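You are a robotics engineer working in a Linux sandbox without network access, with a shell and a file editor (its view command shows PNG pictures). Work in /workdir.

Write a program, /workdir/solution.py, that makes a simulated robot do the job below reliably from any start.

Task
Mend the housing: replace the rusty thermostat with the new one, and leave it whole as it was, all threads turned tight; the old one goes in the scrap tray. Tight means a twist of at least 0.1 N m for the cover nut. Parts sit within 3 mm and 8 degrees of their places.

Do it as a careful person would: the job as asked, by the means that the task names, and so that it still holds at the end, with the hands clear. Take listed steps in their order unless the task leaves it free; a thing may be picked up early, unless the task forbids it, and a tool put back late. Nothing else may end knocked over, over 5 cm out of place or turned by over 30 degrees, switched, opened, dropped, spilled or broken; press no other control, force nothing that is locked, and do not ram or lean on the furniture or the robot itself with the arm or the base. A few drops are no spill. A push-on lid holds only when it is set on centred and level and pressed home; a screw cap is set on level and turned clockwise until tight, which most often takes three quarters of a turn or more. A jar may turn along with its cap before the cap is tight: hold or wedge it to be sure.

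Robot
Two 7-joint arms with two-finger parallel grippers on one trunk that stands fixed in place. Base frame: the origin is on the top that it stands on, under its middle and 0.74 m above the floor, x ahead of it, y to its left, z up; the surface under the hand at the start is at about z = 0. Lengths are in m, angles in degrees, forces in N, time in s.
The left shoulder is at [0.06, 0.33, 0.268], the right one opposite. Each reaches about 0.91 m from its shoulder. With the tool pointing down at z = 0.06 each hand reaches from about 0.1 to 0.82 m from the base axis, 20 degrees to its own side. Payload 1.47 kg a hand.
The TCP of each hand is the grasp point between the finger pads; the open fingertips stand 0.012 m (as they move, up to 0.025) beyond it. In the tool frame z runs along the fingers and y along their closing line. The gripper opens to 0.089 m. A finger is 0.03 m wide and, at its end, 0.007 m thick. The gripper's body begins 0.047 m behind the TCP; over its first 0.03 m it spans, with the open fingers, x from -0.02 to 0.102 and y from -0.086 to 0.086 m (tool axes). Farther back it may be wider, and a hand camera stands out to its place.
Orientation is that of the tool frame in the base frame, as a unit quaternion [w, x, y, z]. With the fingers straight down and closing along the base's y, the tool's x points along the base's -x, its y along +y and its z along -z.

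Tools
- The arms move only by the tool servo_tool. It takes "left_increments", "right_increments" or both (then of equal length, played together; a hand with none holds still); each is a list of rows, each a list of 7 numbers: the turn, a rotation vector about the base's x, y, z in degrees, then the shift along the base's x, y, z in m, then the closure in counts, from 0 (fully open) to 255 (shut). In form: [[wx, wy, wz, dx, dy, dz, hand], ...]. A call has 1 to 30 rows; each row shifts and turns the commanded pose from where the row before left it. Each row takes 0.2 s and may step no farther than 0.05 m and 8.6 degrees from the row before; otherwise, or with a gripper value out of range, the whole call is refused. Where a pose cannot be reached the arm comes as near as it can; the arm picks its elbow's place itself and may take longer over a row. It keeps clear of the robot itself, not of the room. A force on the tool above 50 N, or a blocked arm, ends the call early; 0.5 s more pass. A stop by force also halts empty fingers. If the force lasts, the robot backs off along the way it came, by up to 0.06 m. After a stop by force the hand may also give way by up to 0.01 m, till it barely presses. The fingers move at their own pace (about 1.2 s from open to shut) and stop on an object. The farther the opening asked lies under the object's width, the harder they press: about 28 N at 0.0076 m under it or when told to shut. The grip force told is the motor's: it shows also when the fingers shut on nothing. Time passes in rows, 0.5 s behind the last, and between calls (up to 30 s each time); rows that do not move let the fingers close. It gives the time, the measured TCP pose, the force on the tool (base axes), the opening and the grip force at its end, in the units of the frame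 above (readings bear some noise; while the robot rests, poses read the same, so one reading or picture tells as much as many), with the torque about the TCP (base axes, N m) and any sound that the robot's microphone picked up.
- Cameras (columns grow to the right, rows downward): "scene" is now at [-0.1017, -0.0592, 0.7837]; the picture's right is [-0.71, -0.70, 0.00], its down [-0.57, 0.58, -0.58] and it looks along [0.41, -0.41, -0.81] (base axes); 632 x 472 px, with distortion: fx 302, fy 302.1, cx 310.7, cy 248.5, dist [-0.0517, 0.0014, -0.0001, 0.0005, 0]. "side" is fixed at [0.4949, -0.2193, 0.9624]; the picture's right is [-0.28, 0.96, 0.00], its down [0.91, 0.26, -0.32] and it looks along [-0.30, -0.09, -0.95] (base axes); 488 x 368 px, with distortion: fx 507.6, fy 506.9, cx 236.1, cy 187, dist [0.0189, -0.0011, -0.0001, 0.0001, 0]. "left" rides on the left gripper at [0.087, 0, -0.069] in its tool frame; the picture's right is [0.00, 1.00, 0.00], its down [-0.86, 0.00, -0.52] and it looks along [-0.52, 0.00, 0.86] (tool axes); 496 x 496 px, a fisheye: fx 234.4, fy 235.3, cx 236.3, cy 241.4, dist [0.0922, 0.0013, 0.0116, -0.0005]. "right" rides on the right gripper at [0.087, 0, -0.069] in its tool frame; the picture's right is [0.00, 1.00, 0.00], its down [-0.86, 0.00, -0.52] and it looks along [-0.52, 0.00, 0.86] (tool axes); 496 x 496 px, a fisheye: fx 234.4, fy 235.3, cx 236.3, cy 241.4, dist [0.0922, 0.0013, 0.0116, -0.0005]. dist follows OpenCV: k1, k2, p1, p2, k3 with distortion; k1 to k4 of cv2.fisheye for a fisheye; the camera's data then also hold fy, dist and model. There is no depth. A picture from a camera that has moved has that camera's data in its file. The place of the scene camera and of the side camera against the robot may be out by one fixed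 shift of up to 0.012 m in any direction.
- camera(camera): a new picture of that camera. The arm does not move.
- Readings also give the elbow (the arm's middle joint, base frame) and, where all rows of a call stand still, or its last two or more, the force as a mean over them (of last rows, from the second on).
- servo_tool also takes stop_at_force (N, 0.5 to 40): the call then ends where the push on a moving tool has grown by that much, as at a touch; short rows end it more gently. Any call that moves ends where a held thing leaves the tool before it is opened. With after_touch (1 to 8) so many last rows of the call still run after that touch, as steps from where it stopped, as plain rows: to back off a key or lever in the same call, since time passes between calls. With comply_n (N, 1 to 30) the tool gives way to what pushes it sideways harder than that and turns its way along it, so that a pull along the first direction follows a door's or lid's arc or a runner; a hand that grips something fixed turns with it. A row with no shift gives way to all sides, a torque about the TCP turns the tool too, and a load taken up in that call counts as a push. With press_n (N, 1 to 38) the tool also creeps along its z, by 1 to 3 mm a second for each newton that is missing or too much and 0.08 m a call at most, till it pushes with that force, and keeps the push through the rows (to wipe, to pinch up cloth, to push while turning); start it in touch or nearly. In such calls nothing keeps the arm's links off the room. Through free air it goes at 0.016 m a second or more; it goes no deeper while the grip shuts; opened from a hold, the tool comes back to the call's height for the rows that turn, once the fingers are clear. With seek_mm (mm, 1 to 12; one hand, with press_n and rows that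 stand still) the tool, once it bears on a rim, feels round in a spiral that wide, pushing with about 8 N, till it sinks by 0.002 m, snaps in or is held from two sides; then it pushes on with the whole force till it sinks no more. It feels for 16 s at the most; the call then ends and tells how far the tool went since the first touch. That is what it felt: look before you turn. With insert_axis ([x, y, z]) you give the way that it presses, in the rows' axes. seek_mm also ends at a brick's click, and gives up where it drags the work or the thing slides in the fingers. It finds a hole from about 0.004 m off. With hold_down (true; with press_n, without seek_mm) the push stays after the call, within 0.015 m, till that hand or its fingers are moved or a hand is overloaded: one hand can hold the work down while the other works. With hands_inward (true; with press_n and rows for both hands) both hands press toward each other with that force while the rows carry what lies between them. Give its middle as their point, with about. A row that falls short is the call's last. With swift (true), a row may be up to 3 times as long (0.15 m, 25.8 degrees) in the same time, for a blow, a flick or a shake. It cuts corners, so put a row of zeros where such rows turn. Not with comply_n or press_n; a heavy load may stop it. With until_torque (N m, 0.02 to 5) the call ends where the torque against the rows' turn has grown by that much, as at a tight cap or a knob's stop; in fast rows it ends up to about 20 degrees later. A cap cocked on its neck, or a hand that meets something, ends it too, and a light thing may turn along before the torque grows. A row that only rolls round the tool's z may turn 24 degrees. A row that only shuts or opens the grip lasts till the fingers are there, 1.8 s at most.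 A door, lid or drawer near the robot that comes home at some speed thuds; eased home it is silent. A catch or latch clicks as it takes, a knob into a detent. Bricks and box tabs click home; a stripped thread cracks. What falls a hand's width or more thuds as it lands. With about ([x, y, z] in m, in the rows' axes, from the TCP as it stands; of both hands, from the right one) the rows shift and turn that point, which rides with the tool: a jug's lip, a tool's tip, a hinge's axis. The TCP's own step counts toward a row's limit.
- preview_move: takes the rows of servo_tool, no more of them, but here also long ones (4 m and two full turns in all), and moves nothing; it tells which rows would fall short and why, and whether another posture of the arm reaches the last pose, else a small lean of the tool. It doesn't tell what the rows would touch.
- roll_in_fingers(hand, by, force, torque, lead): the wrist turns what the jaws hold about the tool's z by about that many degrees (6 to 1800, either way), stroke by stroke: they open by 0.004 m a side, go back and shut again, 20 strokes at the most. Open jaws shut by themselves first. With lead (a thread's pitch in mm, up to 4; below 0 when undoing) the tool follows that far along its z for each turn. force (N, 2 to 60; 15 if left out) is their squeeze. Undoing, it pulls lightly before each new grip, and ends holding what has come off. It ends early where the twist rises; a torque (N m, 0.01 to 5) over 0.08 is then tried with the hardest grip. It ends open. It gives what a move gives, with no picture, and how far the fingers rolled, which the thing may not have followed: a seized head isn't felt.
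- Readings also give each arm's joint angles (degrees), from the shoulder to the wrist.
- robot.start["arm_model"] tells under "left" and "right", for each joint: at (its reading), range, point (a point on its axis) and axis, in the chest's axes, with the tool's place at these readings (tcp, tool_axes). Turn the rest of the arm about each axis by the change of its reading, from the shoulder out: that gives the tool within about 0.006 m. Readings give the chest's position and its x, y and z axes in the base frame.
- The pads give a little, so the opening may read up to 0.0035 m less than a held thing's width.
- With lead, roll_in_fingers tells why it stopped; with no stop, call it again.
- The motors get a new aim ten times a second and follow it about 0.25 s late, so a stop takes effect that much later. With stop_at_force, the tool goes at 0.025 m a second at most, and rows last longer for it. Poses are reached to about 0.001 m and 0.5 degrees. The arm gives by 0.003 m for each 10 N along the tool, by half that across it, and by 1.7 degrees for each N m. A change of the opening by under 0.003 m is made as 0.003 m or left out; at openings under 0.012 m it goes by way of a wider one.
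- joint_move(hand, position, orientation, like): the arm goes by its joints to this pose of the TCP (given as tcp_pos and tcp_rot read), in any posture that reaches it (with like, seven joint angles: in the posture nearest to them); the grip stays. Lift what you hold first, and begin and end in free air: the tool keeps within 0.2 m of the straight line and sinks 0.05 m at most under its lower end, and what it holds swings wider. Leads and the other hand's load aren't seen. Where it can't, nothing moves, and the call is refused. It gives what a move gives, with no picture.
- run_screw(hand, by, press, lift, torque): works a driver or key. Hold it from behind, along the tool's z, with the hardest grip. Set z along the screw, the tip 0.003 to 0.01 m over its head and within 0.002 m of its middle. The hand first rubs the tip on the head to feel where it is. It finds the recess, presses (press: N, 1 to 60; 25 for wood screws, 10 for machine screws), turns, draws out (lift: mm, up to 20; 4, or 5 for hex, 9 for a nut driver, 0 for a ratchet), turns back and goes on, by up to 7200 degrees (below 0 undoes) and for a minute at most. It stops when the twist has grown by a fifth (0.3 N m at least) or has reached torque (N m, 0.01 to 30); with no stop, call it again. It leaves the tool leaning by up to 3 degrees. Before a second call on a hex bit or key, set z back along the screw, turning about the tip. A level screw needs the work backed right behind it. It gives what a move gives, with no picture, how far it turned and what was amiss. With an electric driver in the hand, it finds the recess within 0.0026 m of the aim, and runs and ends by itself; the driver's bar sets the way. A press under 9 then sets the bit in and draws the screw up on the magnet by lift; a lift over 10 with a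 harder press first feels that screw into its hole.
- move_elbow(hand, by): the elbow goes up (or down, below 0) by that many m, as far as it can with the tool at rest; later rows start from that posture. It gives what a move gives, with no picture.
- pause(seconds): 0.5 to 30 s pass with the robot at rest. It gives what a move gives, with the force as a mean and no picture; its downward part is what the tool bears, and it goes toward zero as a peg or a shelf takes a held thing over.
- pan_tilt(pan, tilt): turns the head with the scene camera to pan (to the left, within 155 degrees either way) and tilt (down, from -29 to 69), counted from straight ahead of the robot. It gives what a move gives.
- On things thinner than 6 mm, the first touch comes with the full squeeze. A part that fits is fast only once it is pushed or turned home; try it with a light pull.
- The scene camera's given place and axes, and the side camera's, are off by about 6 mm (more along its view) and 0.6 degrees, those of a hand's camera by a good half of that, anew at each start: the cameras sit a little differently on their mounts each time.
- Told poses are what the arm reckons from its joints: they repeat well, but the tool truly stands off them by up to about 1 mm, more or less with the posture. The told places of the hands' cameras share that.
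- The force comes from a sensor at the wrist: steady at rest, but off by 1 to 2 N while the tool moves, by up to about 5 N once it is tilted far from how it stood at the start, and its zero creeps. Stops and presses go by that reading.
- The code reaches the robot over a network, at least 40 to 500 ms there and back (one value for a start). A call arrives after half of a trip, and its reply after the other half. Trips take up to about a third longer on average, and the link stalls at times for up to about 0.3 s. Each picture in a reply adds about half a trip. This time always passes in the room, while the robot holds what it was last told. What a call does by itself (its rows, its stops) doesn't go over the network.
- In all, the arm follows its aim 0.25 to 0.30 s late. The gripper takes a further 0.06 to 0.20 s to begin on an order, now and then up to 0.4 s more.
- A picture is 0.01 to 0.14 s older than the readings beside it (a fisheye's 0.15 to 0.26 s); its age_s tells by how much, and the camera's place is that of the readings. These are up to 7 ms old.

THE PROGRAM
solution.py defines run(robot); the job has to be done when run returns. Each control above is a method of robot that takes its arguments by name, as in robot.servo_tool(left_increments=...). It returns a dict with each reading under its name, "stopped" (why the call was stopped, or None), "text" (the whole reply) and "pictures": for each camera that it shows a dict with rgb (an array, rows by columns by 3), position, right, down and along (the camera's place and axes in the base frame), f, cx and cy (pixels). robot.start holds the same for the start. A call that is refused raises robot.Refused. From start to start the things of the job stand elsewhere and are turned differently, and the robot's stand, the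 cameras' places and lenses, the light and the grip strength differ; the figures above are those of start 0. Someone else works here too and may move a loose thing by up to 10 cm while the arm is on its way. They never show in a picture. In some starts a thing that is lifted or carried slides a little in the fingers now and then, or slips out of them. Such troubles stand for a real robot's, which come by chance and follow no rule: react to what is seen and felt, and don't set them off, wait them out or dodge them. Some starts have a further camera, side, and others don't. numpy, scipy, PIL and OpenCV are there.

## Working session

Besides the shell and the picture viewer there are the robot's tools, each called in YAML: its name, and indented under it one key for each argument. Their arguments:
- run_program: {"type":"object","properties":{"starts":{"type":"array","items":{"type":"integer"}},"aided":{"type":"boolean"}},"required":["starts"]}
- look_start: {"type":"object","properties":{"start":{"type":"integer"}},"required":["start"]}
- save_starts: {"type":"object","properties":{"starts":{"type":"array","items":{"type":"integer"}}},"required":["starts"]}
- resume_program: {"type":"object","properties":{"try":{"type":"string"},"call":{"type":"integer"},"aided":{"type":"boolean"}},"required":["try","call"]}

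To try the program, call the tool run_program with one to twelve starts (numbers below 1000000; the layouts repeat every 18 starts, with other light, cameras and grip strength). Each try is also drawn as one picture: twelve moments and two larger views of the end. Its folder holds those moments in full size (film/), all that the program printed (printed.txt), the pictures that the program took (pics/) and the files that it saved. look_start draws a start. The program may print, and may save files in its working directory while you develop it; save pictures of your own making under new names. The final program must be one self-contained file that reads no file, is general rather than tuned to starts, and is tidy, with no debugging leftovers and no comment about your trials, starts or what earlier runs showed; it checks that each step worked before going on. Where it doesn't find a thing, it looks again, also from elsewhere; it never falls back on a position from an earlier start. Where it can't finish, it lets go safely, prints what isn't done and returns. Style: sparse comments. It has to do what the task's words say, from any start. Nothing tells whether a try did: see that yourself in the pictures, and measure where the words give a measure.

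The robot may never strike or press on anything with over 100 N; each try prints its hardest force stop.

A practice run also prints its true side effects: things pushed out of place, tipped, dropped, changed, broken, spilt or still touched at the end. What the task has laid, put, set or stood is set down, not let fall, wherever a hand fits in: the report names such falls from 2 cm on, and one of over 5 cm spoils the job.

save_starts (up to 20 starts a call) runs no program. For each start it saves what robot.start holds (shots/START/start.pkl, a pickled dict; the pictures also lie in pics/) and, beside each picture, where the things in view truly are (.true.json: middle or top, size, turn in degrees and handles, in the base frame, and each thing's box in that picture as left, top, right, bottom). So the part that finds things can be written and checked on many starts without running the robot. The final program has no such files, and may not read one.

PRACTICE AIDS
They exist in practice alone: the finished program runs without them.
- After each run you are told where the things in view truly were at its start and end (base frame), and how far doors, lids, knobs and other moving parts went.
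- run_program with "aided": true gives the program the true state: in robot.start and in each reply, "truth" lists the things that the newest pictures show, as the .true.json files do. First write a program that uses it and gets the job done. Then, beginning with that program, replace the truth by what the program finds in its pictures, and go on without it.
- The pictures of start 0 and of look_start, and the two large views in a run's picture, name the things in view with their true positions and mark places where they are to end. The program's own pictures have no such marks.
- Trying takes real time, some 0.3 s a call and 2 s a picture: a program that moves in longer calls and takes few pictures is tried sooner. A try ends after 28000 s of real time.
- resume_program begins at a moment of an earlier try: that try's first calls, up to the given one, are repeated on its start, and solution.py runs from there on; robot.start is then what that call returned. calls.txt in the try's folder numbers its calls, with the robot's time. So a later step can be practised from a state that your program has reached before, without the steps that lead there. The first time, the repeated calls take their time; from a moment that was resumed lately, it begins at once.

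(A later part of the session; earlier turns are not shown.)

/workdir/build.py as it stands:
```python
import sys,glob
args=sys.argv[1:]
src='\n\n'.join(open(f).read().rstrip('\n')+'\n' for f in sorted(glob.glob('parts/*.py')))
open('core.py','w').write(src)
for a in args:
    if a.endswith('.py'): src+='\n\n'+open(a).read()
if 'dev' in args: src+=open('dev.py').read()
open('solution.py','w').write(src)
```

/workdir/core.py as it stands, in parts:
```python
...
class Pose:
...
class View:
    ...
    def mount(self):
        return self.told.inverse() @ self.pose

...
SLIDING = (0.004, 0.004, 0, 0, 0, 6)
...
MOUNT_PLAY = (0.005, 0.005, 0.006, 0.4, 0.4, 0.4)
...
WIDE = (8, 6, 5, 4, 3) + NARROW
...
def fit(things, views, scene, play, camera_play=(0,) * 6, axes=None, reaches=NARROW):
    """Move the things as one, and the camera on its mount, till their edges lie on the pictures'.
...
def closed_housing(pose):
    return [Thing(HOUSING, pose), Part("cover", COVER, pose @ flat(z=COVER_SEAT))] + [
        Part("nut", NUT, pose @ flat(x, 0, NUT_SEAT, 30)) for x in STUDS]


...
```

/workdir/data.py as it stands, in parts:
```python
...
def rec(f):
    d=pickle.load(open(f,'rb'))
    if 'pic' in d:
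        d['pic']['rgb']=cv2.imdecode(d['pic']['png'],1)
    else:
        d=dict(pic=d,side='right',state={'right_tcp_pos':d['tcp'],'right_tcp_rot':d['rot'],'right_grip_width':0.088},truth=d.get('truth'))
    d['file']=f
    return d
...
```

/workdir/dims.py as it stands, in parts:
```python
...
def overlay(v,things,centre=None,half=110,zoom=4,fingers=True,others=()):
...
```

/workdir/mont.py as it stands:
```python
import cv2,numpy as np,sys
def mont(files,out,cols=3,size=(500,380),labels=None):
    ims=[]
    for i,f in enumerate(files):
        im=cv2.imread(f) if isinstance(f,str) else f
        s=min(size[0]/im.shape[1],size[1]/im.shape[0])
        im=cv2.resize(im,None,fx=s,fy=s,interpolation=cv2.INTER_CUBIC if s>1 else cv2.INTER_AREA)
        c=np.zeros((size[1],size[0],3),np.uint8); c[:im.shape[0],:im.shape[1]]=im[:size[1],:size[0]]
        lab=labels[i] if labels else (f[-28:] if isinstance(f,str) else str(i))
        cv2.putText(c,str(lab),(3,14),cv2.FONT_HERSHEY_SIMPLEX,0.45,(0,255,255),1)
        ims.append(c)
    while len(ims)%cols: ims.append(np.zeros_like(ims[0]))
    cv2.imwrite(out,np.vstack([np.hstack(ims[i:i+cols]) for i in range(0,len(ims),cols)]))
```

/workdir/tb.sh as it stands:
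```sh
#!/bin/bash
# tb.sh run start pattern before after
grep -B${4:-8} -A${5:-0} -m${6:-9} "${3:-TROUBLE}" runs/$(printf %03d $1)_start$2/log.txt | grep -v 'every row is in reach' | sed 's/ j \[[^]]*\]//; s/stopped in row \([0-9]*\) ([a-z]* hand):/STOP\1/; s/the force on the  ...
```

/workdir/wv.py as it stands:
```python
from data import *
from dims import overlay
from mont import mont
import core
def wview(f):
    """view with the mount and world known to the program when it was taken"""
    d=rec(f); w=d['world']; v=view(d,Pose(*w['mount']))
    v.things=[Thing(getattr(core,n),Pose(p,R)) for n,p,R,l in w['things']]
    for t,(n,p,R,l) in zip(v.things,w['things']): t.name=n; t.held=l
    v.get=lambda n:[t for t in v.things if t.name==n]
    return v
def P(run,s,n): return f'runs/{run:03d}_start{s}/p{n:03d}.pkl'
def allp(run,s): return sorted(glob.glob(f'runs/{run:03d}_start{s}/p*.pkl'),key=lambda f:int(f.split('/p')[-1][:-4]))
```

run_program:
  starts: [18,19,20,21,22,23,24,25,27,31,32,33]
  aided: true

```text
start 18: the program ran to its end; ended at 624 s after 380 calls; force stops 0; side effects: stat old was dropped, not set down; picture: runs/020_start18/film.png
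truly, at the start (base frame, m): new thermostat middle [0.278, -0.062, 0.024], turned 173.0 degrees; outlet cover middle [0.26, -0.32, 0.093], turned -90.0 degrees; cover nut middle [0.26, -0.272, 0.099], turned -90.0 degrees; cover nut middle [0.26, -0.368, 0.099], turned -90.0 degrees; rusty thermostat middle [0.26, -0.32, 0.057], turned -90.0 degrees; stat scrap top [0.187, -0.544, 0.004], turned -98.0 degrees; thermostat housing leaflet middle [0.512, -0.252, 0.133], turned -76.0 degrees; flange nut middle [0.257, 0.101, 0.007], turned -90.0 degrees; flange nut middle [0.207, 0.101, 0.007], turned -90.0 degrees; flange nut middle [0.257, 0.147, 0.007], turned -90.0 degrees; red banded camshaft middle [0.383, 0.22, 0.033], turned -90.0 degrees; blue banded camshaft middle [0.319, 0.22, 0.033], turned -90.0 degrees; scrap tray middle [0.187, -0.544, 0.018], turned -98.0 degrees; flange nut middle [0.207, 0.147, 0.007], turned -90.0 degrees
truly, at the end (base frame, m): new thermostat middle [0.267, -0.059, 0.023], turned 149.0 degrees; outlet cover middle [0.204, -0.206, 0.046], turned -16.0 degrees; cover nut middle [0.299, -0.379, 0.016], turned 179.0 degrees; cover nut middle [0.147, -0.274, 0.008], turned -114.0 degrees; rusty thermostat middle [0.235, -0.097, 0.026], turned 113.0 degrees; stat scrap top [0.187, -0.544, 0.004], turned -98.0 degrees; flange nut middle [0.257, 0.101, 0.007], turned -90.0 degrees; flange nut middle [0.207, 0.101, 0.007], turned -90.0 degrees; flange nut middle [0.257, 0.147, 0.007], turned -90.0 degrees; flange nut middle [0.207, 0.147, 0.007], turned -90.0 degrees; thermostat housing leaflet middle [0.512, -0.252, 0.133], turned -76.0 degrees; blue banded camshaft middle [0.319, 0.22, 0.033], turned -90.0 degrees; red banded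 camshaft middle [0.383, 0.22, 0.033], turned -90.0 degrees; bearing bridge middle [0.257, 0.263, 0.009], turned 0.0 degrees; bearing bridge middle [0.207, 0.263, 0.009], turned 0.0 degrees; scrap tray middle [0.187, -0.544, 0.018], turned -98.0 degrees

start 19: the program ran to its end; ended at 629 s after 417 calls; force stops 0; side effects: stat old was dropped, not set down; picture: runs/020_start19/film.png
truly, at the start (base frame, m): new thermostat middle [0.329, 0.091, 0.025], turned 167.0 degrees; outlet cover middle [0.26, -0.02, 0.093], turned -90.0 degrees; cover nut middle [0.26, 0.028, 0.099], turned -90.0 degrees; cover nut middle [0.26, -0.068, 0.099], turned -90.0 degrees; stat scrap top [0.209, -0.229, 0.004], turned -92.0 degrees; thermostat housing leaflet middle [0.497, 0.053, 0.133], turned -84.0 degrees; scrap tray middle [0.209, -0.229, 0.018], turned -92.0 degrees; flange nut middle [0.257, 0.401, 0.007], turned -90.0 degrees
truly, at the end (base frame, m): new thermostat middle [0.066, 0.022, 0.023], turned -20.0 degrees; outlet cover middle [0.018, -0.141, 0.025], turned -130.0 degrees; cover nut middle [0.355, 0.187, 0.008], turned -102.0 degrees; cover nut middle [0.217, 0.022, 0.016], turned 177.0 degrees; rusty thermostat middle [0.064, -0.074, 0.023], turned -154.0 degrees; stat scrap top [0.209, -0.229, 0.004], turned -92.0 degrees; scrap tray middle [0.209, -0.229, 0.018], turned -92.0 degrees; flange nut middle [0.207, 0.447, 0.007], turned -90.0 degrees

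start 20: the program ran to its end; ended at 612 s after 414 calls; force stops 0; side effects: stat cover is still touched; picture: runs/020_start20/film.png
truly, at the start (base frame, m): new thermostat middle [0.304, 0.069, 0.032], turned 136.0 degrees; outlet cover middle [0.26, -0.02, 0.093], turned -90.0 degrees; cover nut middle [0.26, 0.028, 0.099], turned -90.0 degrees; cover nut middle [0.26, -0.068, 0.099], turned -90.0 degrees; rusty thermostat middle [0.26, -0.02, 0.057], turned -90.0 degrees; stat scrap top [0.193, -0.219, 0.004], turned -63.0 degrees; thermostat housing leaflet middle [0.52, -0.107, 0.133], turned -70.0 degrees; scrap tray middle [0.193, -0.219, 0.018], turned -63.0 degrees
truly, at the end (base frame, m): new thermostat middle [0.26, -0.02, 0.072], turned 25.0 degrees; outlet cover middle [0.077, -0.051, 0.046], turned 42.0 degrees; cover nut middle [0.366, -0.04, 0.008], turned 11.0 degrees; cover nut middle [0.139, -0.041, 0.008], turned 150.0 degrees; rusty thermostat middle [0.098, -0.184, 0.023], turned 162.0 degrees; stat scrap top [0.193, -0.219, 0.004], turned -63.0 degrees; scrap tray middle [0.193, -0.219, 0.018], turned -63.0 degrees; thermostat housing leaflet middle [0.52, -0.107, 0.133], turned -70.0 degrees

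start 21: the program ran to its end; ended at 566 s after 399 calls; force stops 0; side effects: stat old was dropped, not set down; picture: runs/020_start21/film.png
truly, at the start (base frame, m): new thermostat middle [0.16, -0.114, 0.024], turned -55.0 degrees; outlet cover middle [0.26, -0.02, 0.093], turned -90.0 degrees; cover nut middle [0.26, 0.028, 0.099], turned -90.0 degrees; cover nut middle [0.26, -0.068, 0.099], turned -90.0 degrees; rusty thermostat middle [0.26, -0.02, 0.057], turned -90.0 degrees; stat scrap top [0.316, -0.254, 0.004], turned -83.0 degrees; thermostat housing leaflet middle [0.55, 0.035, 0.133], turned -79.0 degrees; scrap tray middle [0.316, -0.254, 0.018], turned -83.0 degrees; flange nut middle [0.257, 0.401, 0.007], turned -90.0 degrees
truly, at the end (base frame, m): new thermostat middle [0.297, 0.053, 0.031], turned -94.0 degrees; outlet cover middle [0.082, 0.076, 0.031], turned 168.0 degrees; cover nut middle [0.184, 0.023, 0.008], turned -162.0 degrees; cover nut middle [0.388, 0.006, 0.008], turned -17.0 degrees; rusty thermostat middle [0.145, 0.04, 0.025], turned -20.0 degrees; stat scrap top [0.316, -0.254, 0.004], turned -83.0 degrees; thermostat housing leaflet middle [0.55, 0.035, 0.133], turned -79.0 degrees; scrap tray middle [0.316, -0.254, 0.018], turned -83.0 degrees; blue banded camshaft middle [0.319, 0.52, 0.033], turned -90.0 degrees; red banded camshaft middle [0.383, 0.52, 0.033], turned -90.0 degrees; bearing bridge middle [0.257, 0.563, 0.009], turned 0.0 degrees; flange nut middle [0.257, 0.401, 0.007], turned -90.0 degrees; bearing bridge middle [0.207, 0.563, 0.009], turned 0.0 degrees; flange nut middle [0.207, 0.401, 0.007], turned -90.0 degrees; flange nut middle [0.257, 0.447, 0.007], turned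 -90.0 degrees; flange nut middle [0.207, 0.447, 0.007], turned -90.0 degrees

start 22: the program ran to its end; ended at 602 s after 393 calls; force stops 0; side effects: stat old was dropped, not set down; picture: runs/020_start22/film.png
truly, at the start (base frame, m): new thermostat middle [0.356, -0.112, 0.024], turned 65.0 degrees; outlet cover middle [0.26, -0.02, 0.093], turned -90.0 degrees; cover nut middle [0.26, 0.028, 0.099], turned -90.0 degrees; cover nut middle [0.26, -0.068, 0.099], turned -90.0 degrees; rusty thermostat middle [0.26, -0.02, 0.057], turned -90.0 degrees; stat scrap top [0.131, -0.089, 0.004], turned -97.0 degrees; thermostat housing leaflet middle [0.563, 0.074, 0.133], turned -86.0 degrees; scrap tray middle [0.131, -0.089, 0.018], turned -97.0 degrees
truly, at the end (base frame, m): new thermostat middle [0.229, -0.095, 0.03], turned 76.0 degrees; outlet cover middle [0.089, -0.11, 0.035], turned -101.0 degrees; cover nut middle [0.154, 0.095, 0.008], turned 36.0 degrees; cover nut middle [0.352, -0.009, 0.008], turned -5.0 degrees; rusty thermostat middle [0.419, 0.102, 0.023], turned 146.0 degrees; stat scrap top [0.121, -0.087, 0.004], turned -96.0 degrees; scrap tray middle [0.121, -0.087, 0.018], turned -96.0 degrees; blue banded camshaft middle [0.319, 0.52, 0.033], turned -90.0 degrees; red banded camshaft middle [0.383, 0.52, 0.033], turned -90.0 degrees; thermostat housing leaflet middle [0.564, 0.074, 0.133], turned -86.0 degrees; bearing bridge middle [0.257, 0.563, 0.009], turned 0.0 degrees; bearing bridge middle [0.207, 0.563, 0.009], turned 0.0 degrees; flange nut middle [0.257, 0.447, 0.007], turned -90.0 degrees; flange nut middle [0.207, 0.447, 0.007], turned -90.0 degrees; flange nut middle [0.257, 0.401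, 0.007], turned -90.0 degrees; flange nut middle [0.207, 0.401, 0.007], turned -90.0 degrees

start 23: the program crashed; ended at 520 s after 255 calls; force stops 0; side effects: none; picture: runs/020_start23/film.png
truly, at the start (base frame, m): new thermostat middle [0.368, 0.217, 0.024], turned -55.0 degrees; outlet cover middle [0.26, -0.02, 0.093], turned -90.0 degrees; cover nut middle [0.26, 0.028, 0.099], turned -90.0 degrees; cover nut middle [0.26, -0.068, 0.099], turned -90.0 degrees; stat scrap top [0.221, -0.253, 0.004], turned -88.0 degrees; thermostat housing leaflet middle [0.552, -0.132, 0.133], turned -87.0 degrees; scrap tray middle [0.221, -0.253, 0.018], turned -88.0 degrees; flange nut middle [0.257, 0.401, 0.007], turned -90.0 degrees
truly, at the end (base frame, m): new thermostat middle [0.368, 0.217, 0.024], turned -55.0 degrees; outlet cover middle [0.26, -0.02, 0.093], turned -90.0 degrees; cover nut middle [-0.017, 0.086, 0.008], turned 138.0 degrees; cover nut middle [0.251, -0.129, 0.007], turned 40.0 degrees; rusty thermostat middle [0.26, -0.02, 0.057], turned -90.0 degrees; stat scrap top [0.221, -0.254, 0.004], turned -89.0 degrees; blue banded camshaft middle [0.319, 0.52, 0.033], turned -90.0 degrees; red banded camshaft middle [0.383, 0.52, 0.033], turned -90.0 degrees; bearing bridge middle [0.257, 0.563, 0.009], turned 0.0 degrees; bearing bridge middle [0.207, 0.563, 0.009], turned 0.0 degrees; flange nut middle [0.257, 0.447, 0.007], turned -90.0 degrees; flange nut middle [0.207, 0.447, 0.007], turned -90.0 degrees; flange nut middle [0.257, 0.401, 0.007], turned -90.0 degrees; flange nut middle [0.207, 0.401, 0.007], turned -90.0 degrees; scrap tray middle [0.221, -0.254, 0.018], turned -89.0 degrees
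Traceback (most recent call last):
  File "solution.py", line 1417, in run
    _run(spy)
    ~~~~^^^^^
  File "solution.py", line 1334, in run
    job.take_off_nut(nut)
    ~~~~~~~~~~~~~~~~^^^^^
  File "solution.py", line 1148, in take_off_nut
    self.park(nut)
    ~~~~~~~~~^^^^^
  File "solution.py", line 1329, in drop
    job.look_round(part.centre, max(0.14, part.centre[2] + part.shape.radius + 0.07))
    ~~~~~~~~~~~~~~^^^^^^^^^^^^^^^^^^^^^^^^^^^^^^^^^^^^^^^^^^^^^^^^^^^^^^^^^^^^^^^^^^^
  File "solution.py", line 753, in look_round
    views += self.look_from([pose])
  File "solution.py", line 742, in look_from
    self.arm.move(*way)
    ~~~~~~~~~~~~~^^^^^^
  File "solution.py", line 583, in move
    raise Trouble(f"the {self.side} hand fell short")
<run_path>.Trouble: the right hand fell short

start 24: the program ran to its end; ended at 599 s after 416 calls; force stops 0; side effects: none; picture: runs/020_start24/film.png
truly, at the start (base frame, m): new thermostat middle [0.187, 0.172, 0.025], turned 99.0 degrees; outlet cover middle [0.26, -0.02, 0.093], turned -90.0 degrees; cover nut middle [0.26, 0.028, 0.099], turned -90.0 degrees; cover nut middle [0.26, -0.068, 0.099], turned -90.0 degrees; stat scrap top [0.128, -0.111, 0.004], turned -64.0 degrees; thermostat housing leaflet middle [0.495, -0.036, 0.133], turned -95.0 degrees; flange nut middle [0.257, 0.401, 0.007], turned -90.0 degrees; scrap tray middle [0.128, -0.111, 0.018], turned -64.0 degrees; flange nut middle [0.207, 0.401, 0.007], turned -90.0 degrees; flange nut middle [0.257, 0.447, 0.007], turned -90.0 degrees; red banded camshaft middle [0.383, 0.52, 0.033], turned -90.0 degrees
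truly, at the end (base frame, m): new thermostat middle [0.28, -0.253, 0.024], turned -8.0 degrees; outlet cover middle [0.361, 0.011, 0.028], turned 75.0 degrees; cover nut middle [0.367, 0.113, 0.008], turned 95.0 degrees; cover nut middle [0.283, -0.131, 0.008], turned 162.0 degrees; rusty thermostat middle [0.37, -0.07, 0.022], turned -118.0 degrees; stat scrap top [0.128, -0.111, 0.004], turned -64.0 degrees; scrap tray middle [0.128, -0.111, 0.018], turned -64.0 degrees; thermostat housing leaflet middle [0.498, -0.036, 0.133], turned -95.0 degrees; blue banded camshaft middle [0.319, 0.52, 0.033], turned -90.0 degrees; red banded camshaft middle [0.383, 0.52, 0.033], turned -90.0 degrees; bearing bridge middle [0.257, 0.563, 0.009], turned 0.0 degrees; bearing bridge middle [0.207, 0.563, 0.009], turned 0.0 degrees; flange nut middle [0.257, 0.447, 0.007], turned -90.0 degrees; flange nut middle [0.207, 0.447, 0.007], turned -90.0 degrees; flange nut middle [0.257, 0.401, 0.007], turned -90.0 degrees; flange nut middle [0.207, 0.401, 0.007], turned -90.0 degrees

start 25: the program ran to its end; ended at 546 s after 377 calls; force stops 0; side effects: none; picture: runs/020_start25/film.png
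truly, at the start (base frame, m): new thermostat middle [0.341, 0.034, 0.024], turned -23.0 degrees; outlet cover middle [0.26, -0.02, 0.093], turned -90.0 degrees; cover nut middle [0.26, 0.028, 0.099], turned -90.0 degrees; cover nut middle [0.26, -0.068, 0.099], turned -90.0 degrees; rusty thermostat middle [0.26, -0.02, 0.057], turned -90.0 degrees; stat scrap top [0.124, -0.16, 0.004], turned -85.0 degrees; thermostat housing leaflet middle [0.509, 0.075, 0.133], turned -95.0 degrees; scrap tray middle [0.124, -0.16, 0.018], turned -85.0 degrees
truly, at the end (base frame, m): new thermostat middle [0.389, 0.005, 0.023], turned -44.0 degrees; outlet cover middle [0.249, 0.06, 0.033], turned -50.0 degrees; cover nut middle [0.129, 0.074, 0.007], turned -1.0 degrees; cover nut middle [0.23, 0.083, 0.008], turned 164.0 degrees; rusty thermostat middle [0.307, 0.087, 0.025], turned 175.0 degrees; stat scrap top [0.124, -0.16, 0.004], turned -85.0 degrees; thermostat housing leaflet middle [0.509, 0.075, 0.133], turned -95.0 degrees; scrap tray middle [0.124, -0.16, 0.018], turned -85.0 degrees; flange nut middle [0.257, 0.401, 0.007], turned -90.0 degrees; flange nut middle [0.207, 0.401, 0.007], turned -90.0 degrees; flange nut middle [0.257, 0.447, 0.007], turned -90.0 degrees

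start 27: the program ran to its end; ended at 603 s after 435 calls; force stops 0; side effects: stat old was dropped, not set down; picture: runs/020_start27/film.png
truly, at the start (base frame, m): new thermostat middle [0.14, 0.054, 0.025], turned 125.0 degrees; outlet cover middle [0.21, -0.07, 0.093], turned -90.0 degrees; cover nut middle [0.21, -0.022, 0.099], turned -90.0 degrees; cover nut middle [0.21, -0.118, 0.099], turned -90.0 degrees; stat scrap top [0.071, -0.155, 0.004], turned -92.0 degrees; thermostat housing leaflet middle [0.44, 0.036, 0.133], turned -83.0 degrees
truly, at the end (base frame, m): new thermostat middle [0.304, -0.042, 0.022], turned -115.0 degrees; outlet cover middle [0.162, -0.162, 0.038], turned -90.0 degrees; cover nut middle [0.113, -0.047, 0.007], turned 37.0 degrees; cover nut middle [0.202, 0.041, 0.008], turned -91.0 degrees; rusty thermostat middle [0.03, -0.186, 0.027], turned 80.0 degrees; stat scrap top [0.039, -0.152, 0.004], turned -89.0 degrees; thermostat housing leaflet middle [0.441, 0.036, 0.133], turned -83.0 degrees; scrap tray middle [0.039, -0.152, 0.018], turned -89.0 degrees; flange nut middle [0.207, 0.351, 0.007], turned -90.0 degrees; flange nut middle [0.157, 0.351, 0.007], turned -90.0 degrees

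start 31: the program ran to its end; ended at 814 s after 434 calls; force stops 0; side effects: none; picture: runs/020_start31/film.png
truly, at the start (base frame, m): new thermostat middle [0.287, 0.098, 0.025], turned -26.0 degrees; outlet cover middle [0.26, -0.12, 0.093], turned -90.0 degrees; cover nut middle [0.26, -0.072, 0.099], turned -90.0 degrees; cover nut middle [0.26, -0.168, 0.099], turned -90.0 degrees; stat scrap top [0.271, -0.343, 0.004], turned -95.0 degrees; scrap tray middle [0.271, -0.343, 0.018], turned -95.0 degrees; thermostat housing leaflet middle [0.558, -0.155, 0.133], turned -84.0 degrees
truly, at the end (base frame, m): new thermostat middle [0.277, -0.308, 0.029], turned 37.0 degrees; outlet cover middle [0.413, -0.409, 0.025], turned 148.0 degrees; cover nut middle [0.383, -0.232, 0.008], turned 9.0 degrees; cover nut middle [0.373, -0.159, 0.008], turned -56.0 degrees; rusty thermostat middle [0.127, -0.03, 0.022], turned 135.0 degrees; stat scrap top [0.269, -0.342, 0.004], turned -94.0 degrees; scrap tray middle [0.269, -0.342, 0.018], turned -94.0 degrees; thermostat housing leaflet middle [0.558, -0.155, 0.133], turned -84.0 degrees

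start 32: the program ran to its end; ended at 699 s after 407 calls; force stops 0; side effects: none; picture: runs/020_start32/film.png
truly, at the start (base frame, m): new thermostat middle [0.076, -0.174, 0.024], turned -43.0 degrees; outlet cover middle [0.21, -0.17, 0.093], turned -90.0 degrees; cover nut middle [0.21, -0.122, 0.099], turned -90.0 degrees; cover nut middle [0.21, -0.218, 0.099], turned -90.0 degrees; stat scrap top [0.207, -0.366, 0.004], turned -122.0 degrees; thermostat housing leaflet middle [0.521, -0.216, 0.133], turned -87.0 degrees; scrap tray middle [0.207, -0.366, 0.018], turned -122.0 degrees
truly, at the end (base frame, m):

start 33: the program ran to its end; ended at 686 s after 414 calls; force stops 0; side effects: none; picture: runs/020_start33/film.png
truly, at the start (base frame, m): new thermostat middle [0.093, -0.097, 0.024], turned -141.0 degrees; outlet cover middle [0.21, -0.07, 0.093], turned -90.0 degrees; cover nut middle [0.21, -0.022, 0.099], turned -90.0 degrees; cover nut middle [0.21, -0.118, 0.099], turned -90.0 degrees; stat scrap top [0.236, -0.244, 0.004], turned -92.0 degrees; thermostat housing leaflet middle [0.487, -0.063, 0.133], turned -75.0 degrees; scrap tray middle [0.236, -0.244, 0.018], turned -92.0 degrees
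truly, at the end (base frame, m): new thermostat middle [0.415, -0.247, 0.023], turned 153.0 degrees; outlet cover middle [0.36, 0.041, 0.034], turned -76.0 degrees; cover nut middle [0.261, -0.211, 0.011], turned -164.0 degrees; cover nut middle [0.351, -0.223, 0.008], turned 49.0 degrees; rusty thermostat middle [0.378, -0.079, 0.024], turned 26.0 degrees; stat scrap top [0.236, -0.244, 0.004], turned -92.0 degrees; thermostat housing leaflet middle [0.501, -0.061, 0.133], turned -77.0 degrees; scrap tray middle [0.236, -0.244, 0.018], turned -92.0 degrees
```

```bash
cd /workdir; for s in 18 19 20 21 22 23 24 25 27 31 32 33; do echo "== $s"; grep -E "CASE|TROUBLE|no plan" runs/020_start$s/log.txt | sed 's/>> //; s/ thermostat//' | cut -c1-110; done; ./tb.sh 20 23 Traceback 4 0
```

```text
== 18
CASE ('nut', 119, 132, 145, [0.147, -0.274, 0.008], -114.0, 99, [0.263, -0.236, 0.165])
CASE ('nut', 228, 241, 254, [0.299, -0.379, 0.016], 179.0, 99, [0.343, -0.365, 0.176])
CASE ('cover', 275, 288, 301, [0.204, -0.206, 0.046], -16.0, 39, [0.215, -0.199, 0.117])
CASE ('rusty', 323, 336, 349, [0.235, -0.097, 0.026], 113.0, 22, [0.287, -0.249, 0.194])
TROUBLE the new is not where it was
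== 19
CASE ('nut', 119, 132, 145, [0.217, 0.022, 0.016], 177.0, 95, [0.2, 0.013, 0.186])
CASE ('nut', 226, 239, 252, [0.355, 0.187, 0.008], -102.0, 99, [0.347, 0.131, 0.137])
CASE ('cover', 272, 285, 298, [0.019, -0.139, 0.025], -131.0, 110, [0.171, -0.151, 0.161])
CASE ('rusty', 319, 332, 346, [0.064, -0.074, 0.023], -154.0, 65, [0.179, 0.075, 0.191])
CASE ('new', 387, 400, 417, [0.066, 0.022, 0.023], -20.0, 66, [0.202, 0.085, 0.198])
== 20
CASE ('nut', 118, 131, 144, [0.139, -0.041, 0.008], 150.0, 101, [0.236, -0.13, 0.142])
CASE ('nut', 225, 238, 251, [0.366, -0.04, 0.008], 11.0, 95, [0.294, -0.049, 0.166])
CASE ('cover', 271, 284, 297, [0.078, -0.049, 0.047], 42.0, 46, [0.114, -0.1, 0.202])
CASE ('rusty', 318, 331, 344, [0.098, -0.184, 0.023], 162.0, 65, [0.196, -0.029, 0.164])
CASE ('new', 388, 401, 414, [0.26, -0.02, 0.072], 25.0, 61, [0.228, -0.034, 0.148])
== 21
CASE ('nut', 121, 134, 147, [0.388, 0.006, 0.008], -17.0, 99, [0.402, 0.005, 0.152])
CASE ('nut', 229, 242, 255, [0.161, -0.024, 0.008], -169.0, 95, [0.224, 0.043, 0.163])
CASE ('cover', 276, 289, 302, [0.083, 0.074, 0.031], 166.0, 0, [0.21, -0.057, 0.199])
CASE ('rusty', 322, 335, 348, [0.145, 0.04, 0.025], -20.0, 9, [0.134, 0.059, 0.206])
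CASE ('new', 373, 386, 399, [0.297, 0.053, 0.031], -94.0, 65, [0.356, 0.025, 0.134])
== 22
CASE ('nut', 118, 131, 144, [0.352, -0.009, 0.008], -5.0, 95, [0.352, 0.0, 0.134])
CASE ('nut', 225, 238, 251, [0.154, 0.095, 0.008], 36.0, 95, [0.202, 0.018, 0.202])
CASE ('cover', 271, 284, 297, [0.09, -0.11, 0.035], -101.0, 180, [0.157, -0.096, 0.197])
CASE ('rusty', 317, 330, 343, [0.419, 0.102, 0.023], 146.0, 65, [0.276, 0.095, 0.152])
CASE ('new', 367, 380, 393, [0.229, -0.095, 0.03], 76.0, 137, [0.216, -0.107, 0.143])
== 23
CASE ('nut', 118, 131, 144, [0.251, -0.129, 0.007], 40.0, 0, [0.253, -0.118, 0.182])
== 24
CASE ('nut', 121, 134, 147, [0.317, -0.094, 0.015], 66.0, 0, [0.311, -0.097, 0.174])
CASE ('nut', 229, 242, 255, [0.367, 0.113, 0.008], 95.0, 101, [0.283, 0.037, 0.202])
CASE ('cover', 276, 289, 302, [0.36, 0.011, 0.028], 75.0, 116, [0.293, 0.125, 0.199])
CASE ('rusty', 325, 338, 351, [0.37, -0.07, 0.022], -118.0, 137, [0.324, -0.059, 0.129])
CASE ('new', 390, 403, 416, [0.28, -0.253, 0.024], -8.0, 0, [0.321, -0.087, 0.143])
== 25
CASE ('nut', 117, 130, 143, [0.23, 0.083, 0.008], 164.0, 93, [0.3, 0.058, 0.204])
CASE ('nut', 225, 238, 251, [0.129, 0.074, 0.007], -1.0, 0, [0.189, 0.065, 0.169])
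CASE ('cover', 274, 287, 300, [0.25, 0.06, 0.033], -48.0, 109, [0.297, 0.076, 0.201])
CASE ('rusty', 321, 334, 347, [0.307, 0.087, 0.025], 175.0, 74, [0.298, 0.002, 0.178])
TROUBLE the new is not where it was
== 27
CASE ('nut', 121, 134, 147, [0.202, 0.041, 0.008], -91.0, 101, [0.239, 0.018, 0.149])
CASE ('nut', 228, 241, 254, [0.113, -0.047, 0.007], 37.0, 180, [0.135, -0.036, 0.18])
CASE ('cover', 274, 288, 302, [0.163, -0.162, 0.038], -91.0, 8, [0.172, -0.164, 0.135])
CASE ('rusty', 325, 339, 383, [0.03, -0.186, 0.027], 80.0, 65, [0.175, -0.152, 0.189])
CASE ('new', 409, 422, 435, [0.304, -0.042, 0.022], -115.0, 137, [0.274, -0.084, 0.159])
== 31
CASE ('nut', 137, 150, 163, [0.366, -0.153, 0.008], -138.0, 101, [0.321, -0.198, 0.112])
CASE ('nut', 245, 258, 271, [0.373, -0.159, 0.008], -56.0, 95, [0.3, -0.098, 0.192])
CASE ('cover', 292, 305, 318, [0.413, -0.409, 0.025], 148.0, 110, [0.347, -0.301, 0.17])
CASE ('rusty', 340, 353, 366, [0.127, -0.03, 0.022], 135.0, 137, [0.216, -0.094, 0.155])
CASE ('new', 408, 421, 434, [0.277, -0.308, 0.029], 37.0, 6, [0.236, -0.287, 0.123])
== 32
CASE ('nut', 151, 164, 177, [0.299, -0.381, 0.152], -63.0, 7, [0.299, -0.384, 0.175])
CASE ('nut', 263, 285, 298, [0.21, -0.122, 0.099], -90.0, 0, [0.173, -0.21, 0.207])
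CASE ('cover', 322, 335, 348, [0.21, -0.17, 0.093], -90.0, 0, [0.263, -0.276, 0.154])
no plan rusty
CASE ('new', 381, 394, 407, [0.076, -0.174, 0.024], -43.0, 0, [0.319, -0.152, 0.145])
== 33
CASE ('nut', 123, 136, 149, [0.351, -0.223, 0.008], 49.0, 93, [0.273, -0.091, 0.164])
CASE ('nut', 232, 255, 268, [0.261, -0.211, 0.011], -164.0, 180, [0.23, -0.233, 0.148])
CASE ('cover', 291, 304, 317, [0.359, 0.041, 0.034], -77.0, 142, [0.272, 0.001, 0.188])
CASE ('rusty', 337, 350, 363, [0.378, -0.079, 0.024], 26.0, 0, [0.245, -0.054, 0.182])
CASE ('new', 388, 401, 414, [0.415, -0.247, 0.023], 153.0, 65, [0.191, -0.068, 0.165])
252 preview right right hand would fall short: row 3, 4, 5 (row 3: the arm would meet the robot's body; short by 0.0 m and 25.0 degrees; another posture of the arm reaches the
254 servo r n30 g0  t 518.0 [0.0444, 0.0877, 0.1649] yaw -87.7 tilt 0.3 F [-0.2, -0.5, 0.4] Tz 0.0 w 0.0888 0.0 right hand out of reach, approached as far as the arm can: row 
255 servo r n3 g0  t 520.2 [-0.0278, 0.0866, 0.1571] yaw -78.0 tilt 0.2 F [0.0, -0.5, -0.2] Tz -0.01 w 0.0888 0.1 right hand out of reach, approached as far as the arm can: ro
Traceback (most recent call last):
```

```bash
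cd /workdir && W=420 ./tb.sh 20 23 Traceback 3 0; grep -n "^253 " runs/020_start23/log.txt; W=200 ./tb.sh 20 32 "CASE" 22 0 1; grep -c "   T " runs/020_start32/log.txt; W=220 ./tb.sh 20 32 "no plan" 5 30 1 | cut -c1-200
```

```text
254 servo r n30 g0  t 518.0 [0.0444, 0.0877, 0.1649] yaw -87.7 tilt 0.3 F [-0.2, -0.5, 0.4] Tz 0.0 w 0.0888 0.0 right hand out of reach, approached as far as the arm can: row 3 (row 3: the arm would meet the other arm; short by 0.011 m and 1.0 degrees)
255 servo r n3 g0  t 520.2 [-0.0278, 0.0866, 0.1571] yaw -78.0 tilt 0.2 F [0.0, -0.5, -0.2] Tz -0.01 w 0.0888 0.1 right hand out of reach, approached as far as the arm can: row 3 (row 3: the arm would meet the robot's body; short by 0.017 m and 0.0 degrees)
Traceback (most recent call last):
309:253 preview right every row is in reach
156 camera right
158 servo r n15 g0  t 297.4 [0.2987, -0.3842, 0.1993] yaw 167.1 tilt 0.2 F [-0.6, 0.1, 0.0] Tz 0.0 w 0.0888 0.0 
159 pause r   t 298.7 [0.2987, -0.3842, 0.1993] yaw 167.1 tilt 0.2 F [-0.7, 0.2, 0.2] Tz 0.0 w 0.0888 0.0 
160 camera right
162 servo r n15 g0  t 303.4 [0.2988, -0.3842, 0.1995] yaw -93.0 tilt 0.4 F [-0.2, 0.1, 0.1] Tz -0.01 w 0.0888 0.1 
163 pause r   t 304.7 [0.2987, -0.3842, 0.1995] yaw -93.1 tilt 0.4 F [-0.4, 0.1, 0.2] Tz 0.0 w 0.0888 0.0 
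164 camera right
165 servo r n1 g0  t 306.1 [0.2987, -0.3842, 0.1995] yaw -93.1 tilt 0.4 F [-0.4, 0.0, 0.3] Tz -0.01 w 0.0888 0.0 
167 servo r n3 g0  t 308.1 [0.299, -0.3805, 0.2322] yaw -92.1 tilt 0.0 F [-0.4, 0.2, 0.3] Tz -0.01 w 0.0888 0.1 
168 pause r   t 309.6 [0.299, -0.3806, 0.2321] yaw -92.1 tilt 0.0 F [-0.7, 0.0, 0.4] Tz -0.01 w 0.0888 0.1 
169 camera right
171 servo r n15 g0  t 314.3 [0.2992, -0.3807, 0.2323] yaw 167.9 tilt 0.3 F [-0.7, 0.5, 0.3] Tz 0.0 w 0.0888 0.1 
172 pause r   t 315.6 [0.2992, -0.3807, 0.2324] yaw 168.1 tilt 0.3 F [-0.5, 0.3, 0.3] Tz 0.0 w 0.0888 0.0 
173 camera right
175 servo r n15 g0  t 320.3 [0.2992, -0.3806, 0.2324] yaw 68.0 tilt 0.2 F [-0.4, -0.2, 0.2] Tz -0.01 w 0.0888 0.0 
176 pause r   t 321.6 [0.2992, -0.3806, 0.2325] yaw 68.1 tilt 0.2 F [-0.4, -0.1, 0.1] Tz -0.01 w 0.0888 0.1 
177 camera right
>> CASE ('nut', 151, 164, 177, [0.299, -0.381, 0.152], -63.0, 7, [0.299, -0.384, 0.175])
25
350 servo l n30 g0  t 605.5 [0.3437, 0.5494, 0.3794] yaw -136.5 tilt 0.2 F [-0.4, -0.2, 0.1] Tz 0.01 w 0.0885 0.1 
351 servo l n3 g0  t 607.0 [0.2997, 0.5803, 0.3798] yaw -135.2 tilt 0.0 F [0.1, -0.4, 0.2] Tz 0.0 w 0.0885 0.0 
353 servo r n3 g0  t 608.8 [0.2996, -0.5796, 0.3804] yaw 135.0 tilt 0.1 F [-0.5, -0.3, 0.2] Tz -0.01 w 0.0888 0.2 
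>> no plan rusty thermostat
355 servo l n3 g0  t 610.6 [0.3, 0.5801, 0.3799] yaw -135.2 tilt 0.0 F [0.3, -0.4, 0.2] Tz 0.0 w 0.0885 0.0 
358 move_ r  {'by': 0.2} t 613.0 [0.2998, -0.5795, 0.3801] yaw 135.1 tilt 0.1 F [-0.1, -0.6, 0.1] Tz -0.01 w 0.0888 0.2 right hand out of reach, approached as far as the arm can: row 1
359 servo r n1 g189  t 615.0 [0.2997, -0.5797, 0.3804] yaw 135.0 tilt 0.1 F [-0.3, -0.2, 0.2] Tz -0.01 w 0.0224 0.1 
361 servo r n30 g189  t 622.2 [0.0026, -0.1428, 0.2358] yaw -23.1 tilt 0.2 F [-0.4, -0.5, 0.2] Tz 0.01 w 0.0224 0.0 
362 servo r n2 g189  t 623.4 [0.0025, -0.1426, 0.1644] yaw -23.1 tilt 0.1 F [-0.3, -0.4, 0.4] Tz -0.01 w 0.0224 0.1 
363 pause r   t 624.8 [0.0023, -0.1425, 0.1643] yaw -23.1 tilt 0.0 F [-0.4, -0.4, 0.6] Tz 0.0 w 0.0224 0.0 
364 camera right
366 servo r n15 g189  t 629.6 [0.0966, -0.1518, 0.1092] yaw 47.0 tilt 24.1 F [-0.7, -0.1, 0.8] Tz 0.03 w 0.0224 0.1 
367 pause r   t 631.0 [0.0966, -0.1519, 0.1093] yaw 46.9 tilt 23.9 F [-0.4, -0.1, 0.8] Tz 0.02 w 0.0224 0.1 
368 camera right
>> locate new thermostat [  75.76 -173.6    24.  ] yaw 46.256 tilt 0.0 moved [ 0.   -0.04 -0.24] alike 0.773 col [0.91]
369 servo r n1 g189  t 633.2 [0.091, -0.1579, 0.0903] yaw 46.2 tilt 23.9 F [-0.7, -0.2, 0.6] Tz 0.02 w 0.0224 0.1 
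370 servo r n11 g189 {sf5} t 636.3 [0.0816, -0.1665, 0.0629] yaw 46.4 tilt 23.9 F [-0.8, -0.3, 1.0] Tz 0.02 w 0.0224 0.1 
371 servo r n1 g255  t 637.8 [0.0817, -0.1664, 0.063] yaw 46.3 tilt 23.8 F [-0.9, -0.2, 1.1] Tz 0.04 w 0.012 28.0 
372 pause r   t 639.1 [0.0817, -0.1664, 0.063] yaw 46.3 tilt 23.8 F [-0.8, 0.0, 0.7] Tz 0.04 w 0.012 28.6 
373 servo r n17 g255 {sf12} t 643.4 [0.0818, -0.1674, 0.1123] yaw 46.3 tilt 23.8 F [-0.6, 0.1, -0.1] Tz 0.03 w 0.012 27.8 
374 pause r   t 644.6 [0.0819, -0.1674, 0.1122] yaw 46.3 tilt 23.8 F [-0.8, 0.2, 0.1] Tz 0.05 w 0.012 27.8 
375 camera right
>> hold new thermostat 0.901 0.853 [-0.14 -0.    0.49] [-0.39  0.77 -0.88]
378 servo r n30 g255  t 653.2 [0.2462, -0.1286, 0.2185] yaw -129.5 tilt 8.2 F [-0.5, 0.3, 0.0] Tz 0.0 w 0.012 28.1 
379 servo r n12 g255  t 656.4 [0.3182, -0.152, 0.1436] yaw 167.1 tilt 12.1 F [-0.3, -0.1, -0.8] Tz 0.0 w 0.012 28.0 
380 servo r n1 g0  t 658.7 [0.3184, -0.152, 0.1431] yaw 167.1 tilt 12.1 F [-0.4, 0.3, -0.2] Tz 0.0 w 0.0885 0.0 
381 pause r  {'seconds': 3} t 662.5 [0.3184, -0.152, 0.1431] yaw 167.1 tilt 12.1 F [-0.4, 0.1, -0.2] Tz 0.01 w 0.0885 0.1 
```

View /workdir/runs/020_start32/film.png

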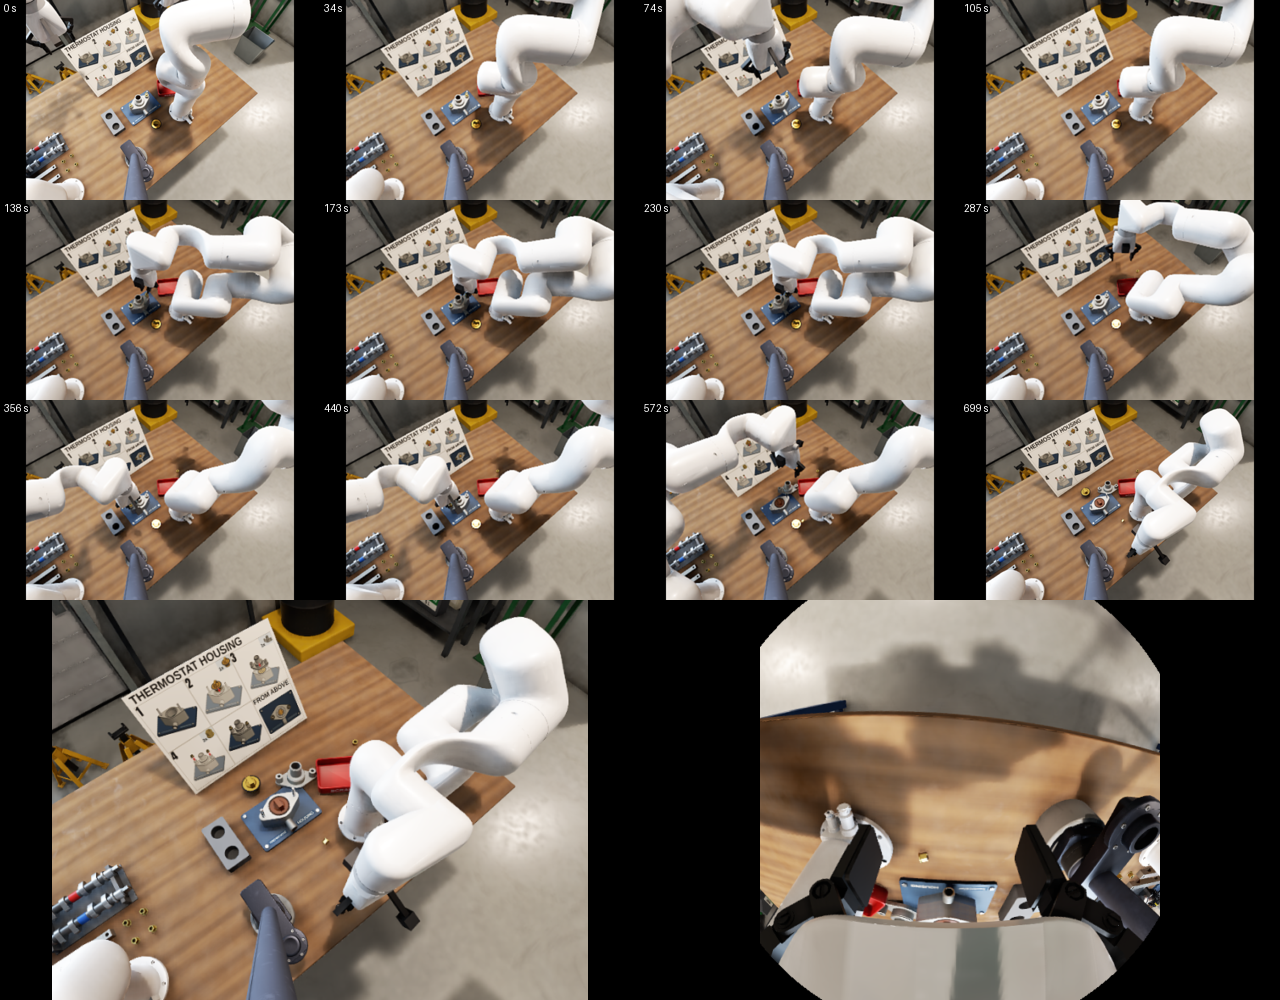

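```bash
cd /workdir && cat > drops.py <<'E'
import os; os.environ['OMP_NUM_THREADS']='1'; os.environ['OPENBLAS_NUM_THREADS']='1'
from wv import *
import time,sys,types
cv2.setNumThreads(1)
SH={'nut':'NUT','cover':'COVER','rusty thermostat':'OLD','new thermostat':'NEW'}
def num(f): return int(f.split('/p')[-1][:-4])
@functools.cache
def firsts(run,s):
    vs=[]
    for f in allp(run,s):
        v=wview(f)
        if v.things: break
        vs.append(v)
    cf=f'tmp/first_{run}_{s}.pkl'
    if not os.path.exists(cf):
        H=wview(allp(run,s)[len(vs)+4]).get('HOUSING')[0].pose; M={}
        for side in('left','right'):
            cs=[copy.copy(v) for v in vs if v.rec['side']==side]
            fit(closed_housing(H),cs,[],SLIDING,MOUNT_PLAY,reaches=WIDE); M[side]=(cs[0].mount.p,cs[0].mount.R)
        pickle.dump(M,open(cf,'wb'))
    M=pickle.load(open(cf,'rb'))
    for v in vs: v.pose=v.told@Pose(*M[v.rec['side']])
    return vs
def cases(runs=(20,)):
    out=[]
    for run in runs:
      for d in sorted(glob.glob(f'runs/{run:03d}_start*')):
        s=int(d.split('start')[1])
        if (run,s)==(20,32): continue
        for l in open(d+'/log.txt'):
            if l.startswith('>> CASE ('):
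                name,n0,n1,n2,c,yaw,tilt,at=eval(l[8:])
                out.append(types.SimpleNamespace(run=run,s=s,name=name,shape=getattr(core,SH[name]),n=(n0,n1,n2),c=np.array(c),yaw=yaw,tilt=tilt,at=np.array(at),id=f'{s}:{SH[name]}{n0}'))
    return out
def load(k):
    fs=allp(k.run,k.s)
    k.wide=[wview(f) for f in fs if k.n[0]<num(f)<=k.n[1]]; k.close=[wview(f) for f in fs if k.n[1]<num(f)<=k.n[2]]
    v=k.close[0] if k.close else k.wide[0]
    me=min(v.get(SH[k.name]),key=lambda t:np.linalg.norm(t.centre-k.c))
    k.scene=[t for t in v.things if t is not me]
    return k
E
python3 build.py dev
python3 - <<'E'
from drops import *
ims=[];L=[]
for k in cases():
    if k.name=='nut': continue
    load(k); v=k.close[len(k.close)//2]
    ims.append(overlay(v,[],k.c,90 if k.name=='cover' else 60,2,False)); L.append(f'{k.id} {k.tilt}')
mont(ims,'tmp/a.png',7,(230,230),L)
E
```

```text
(no output)
```

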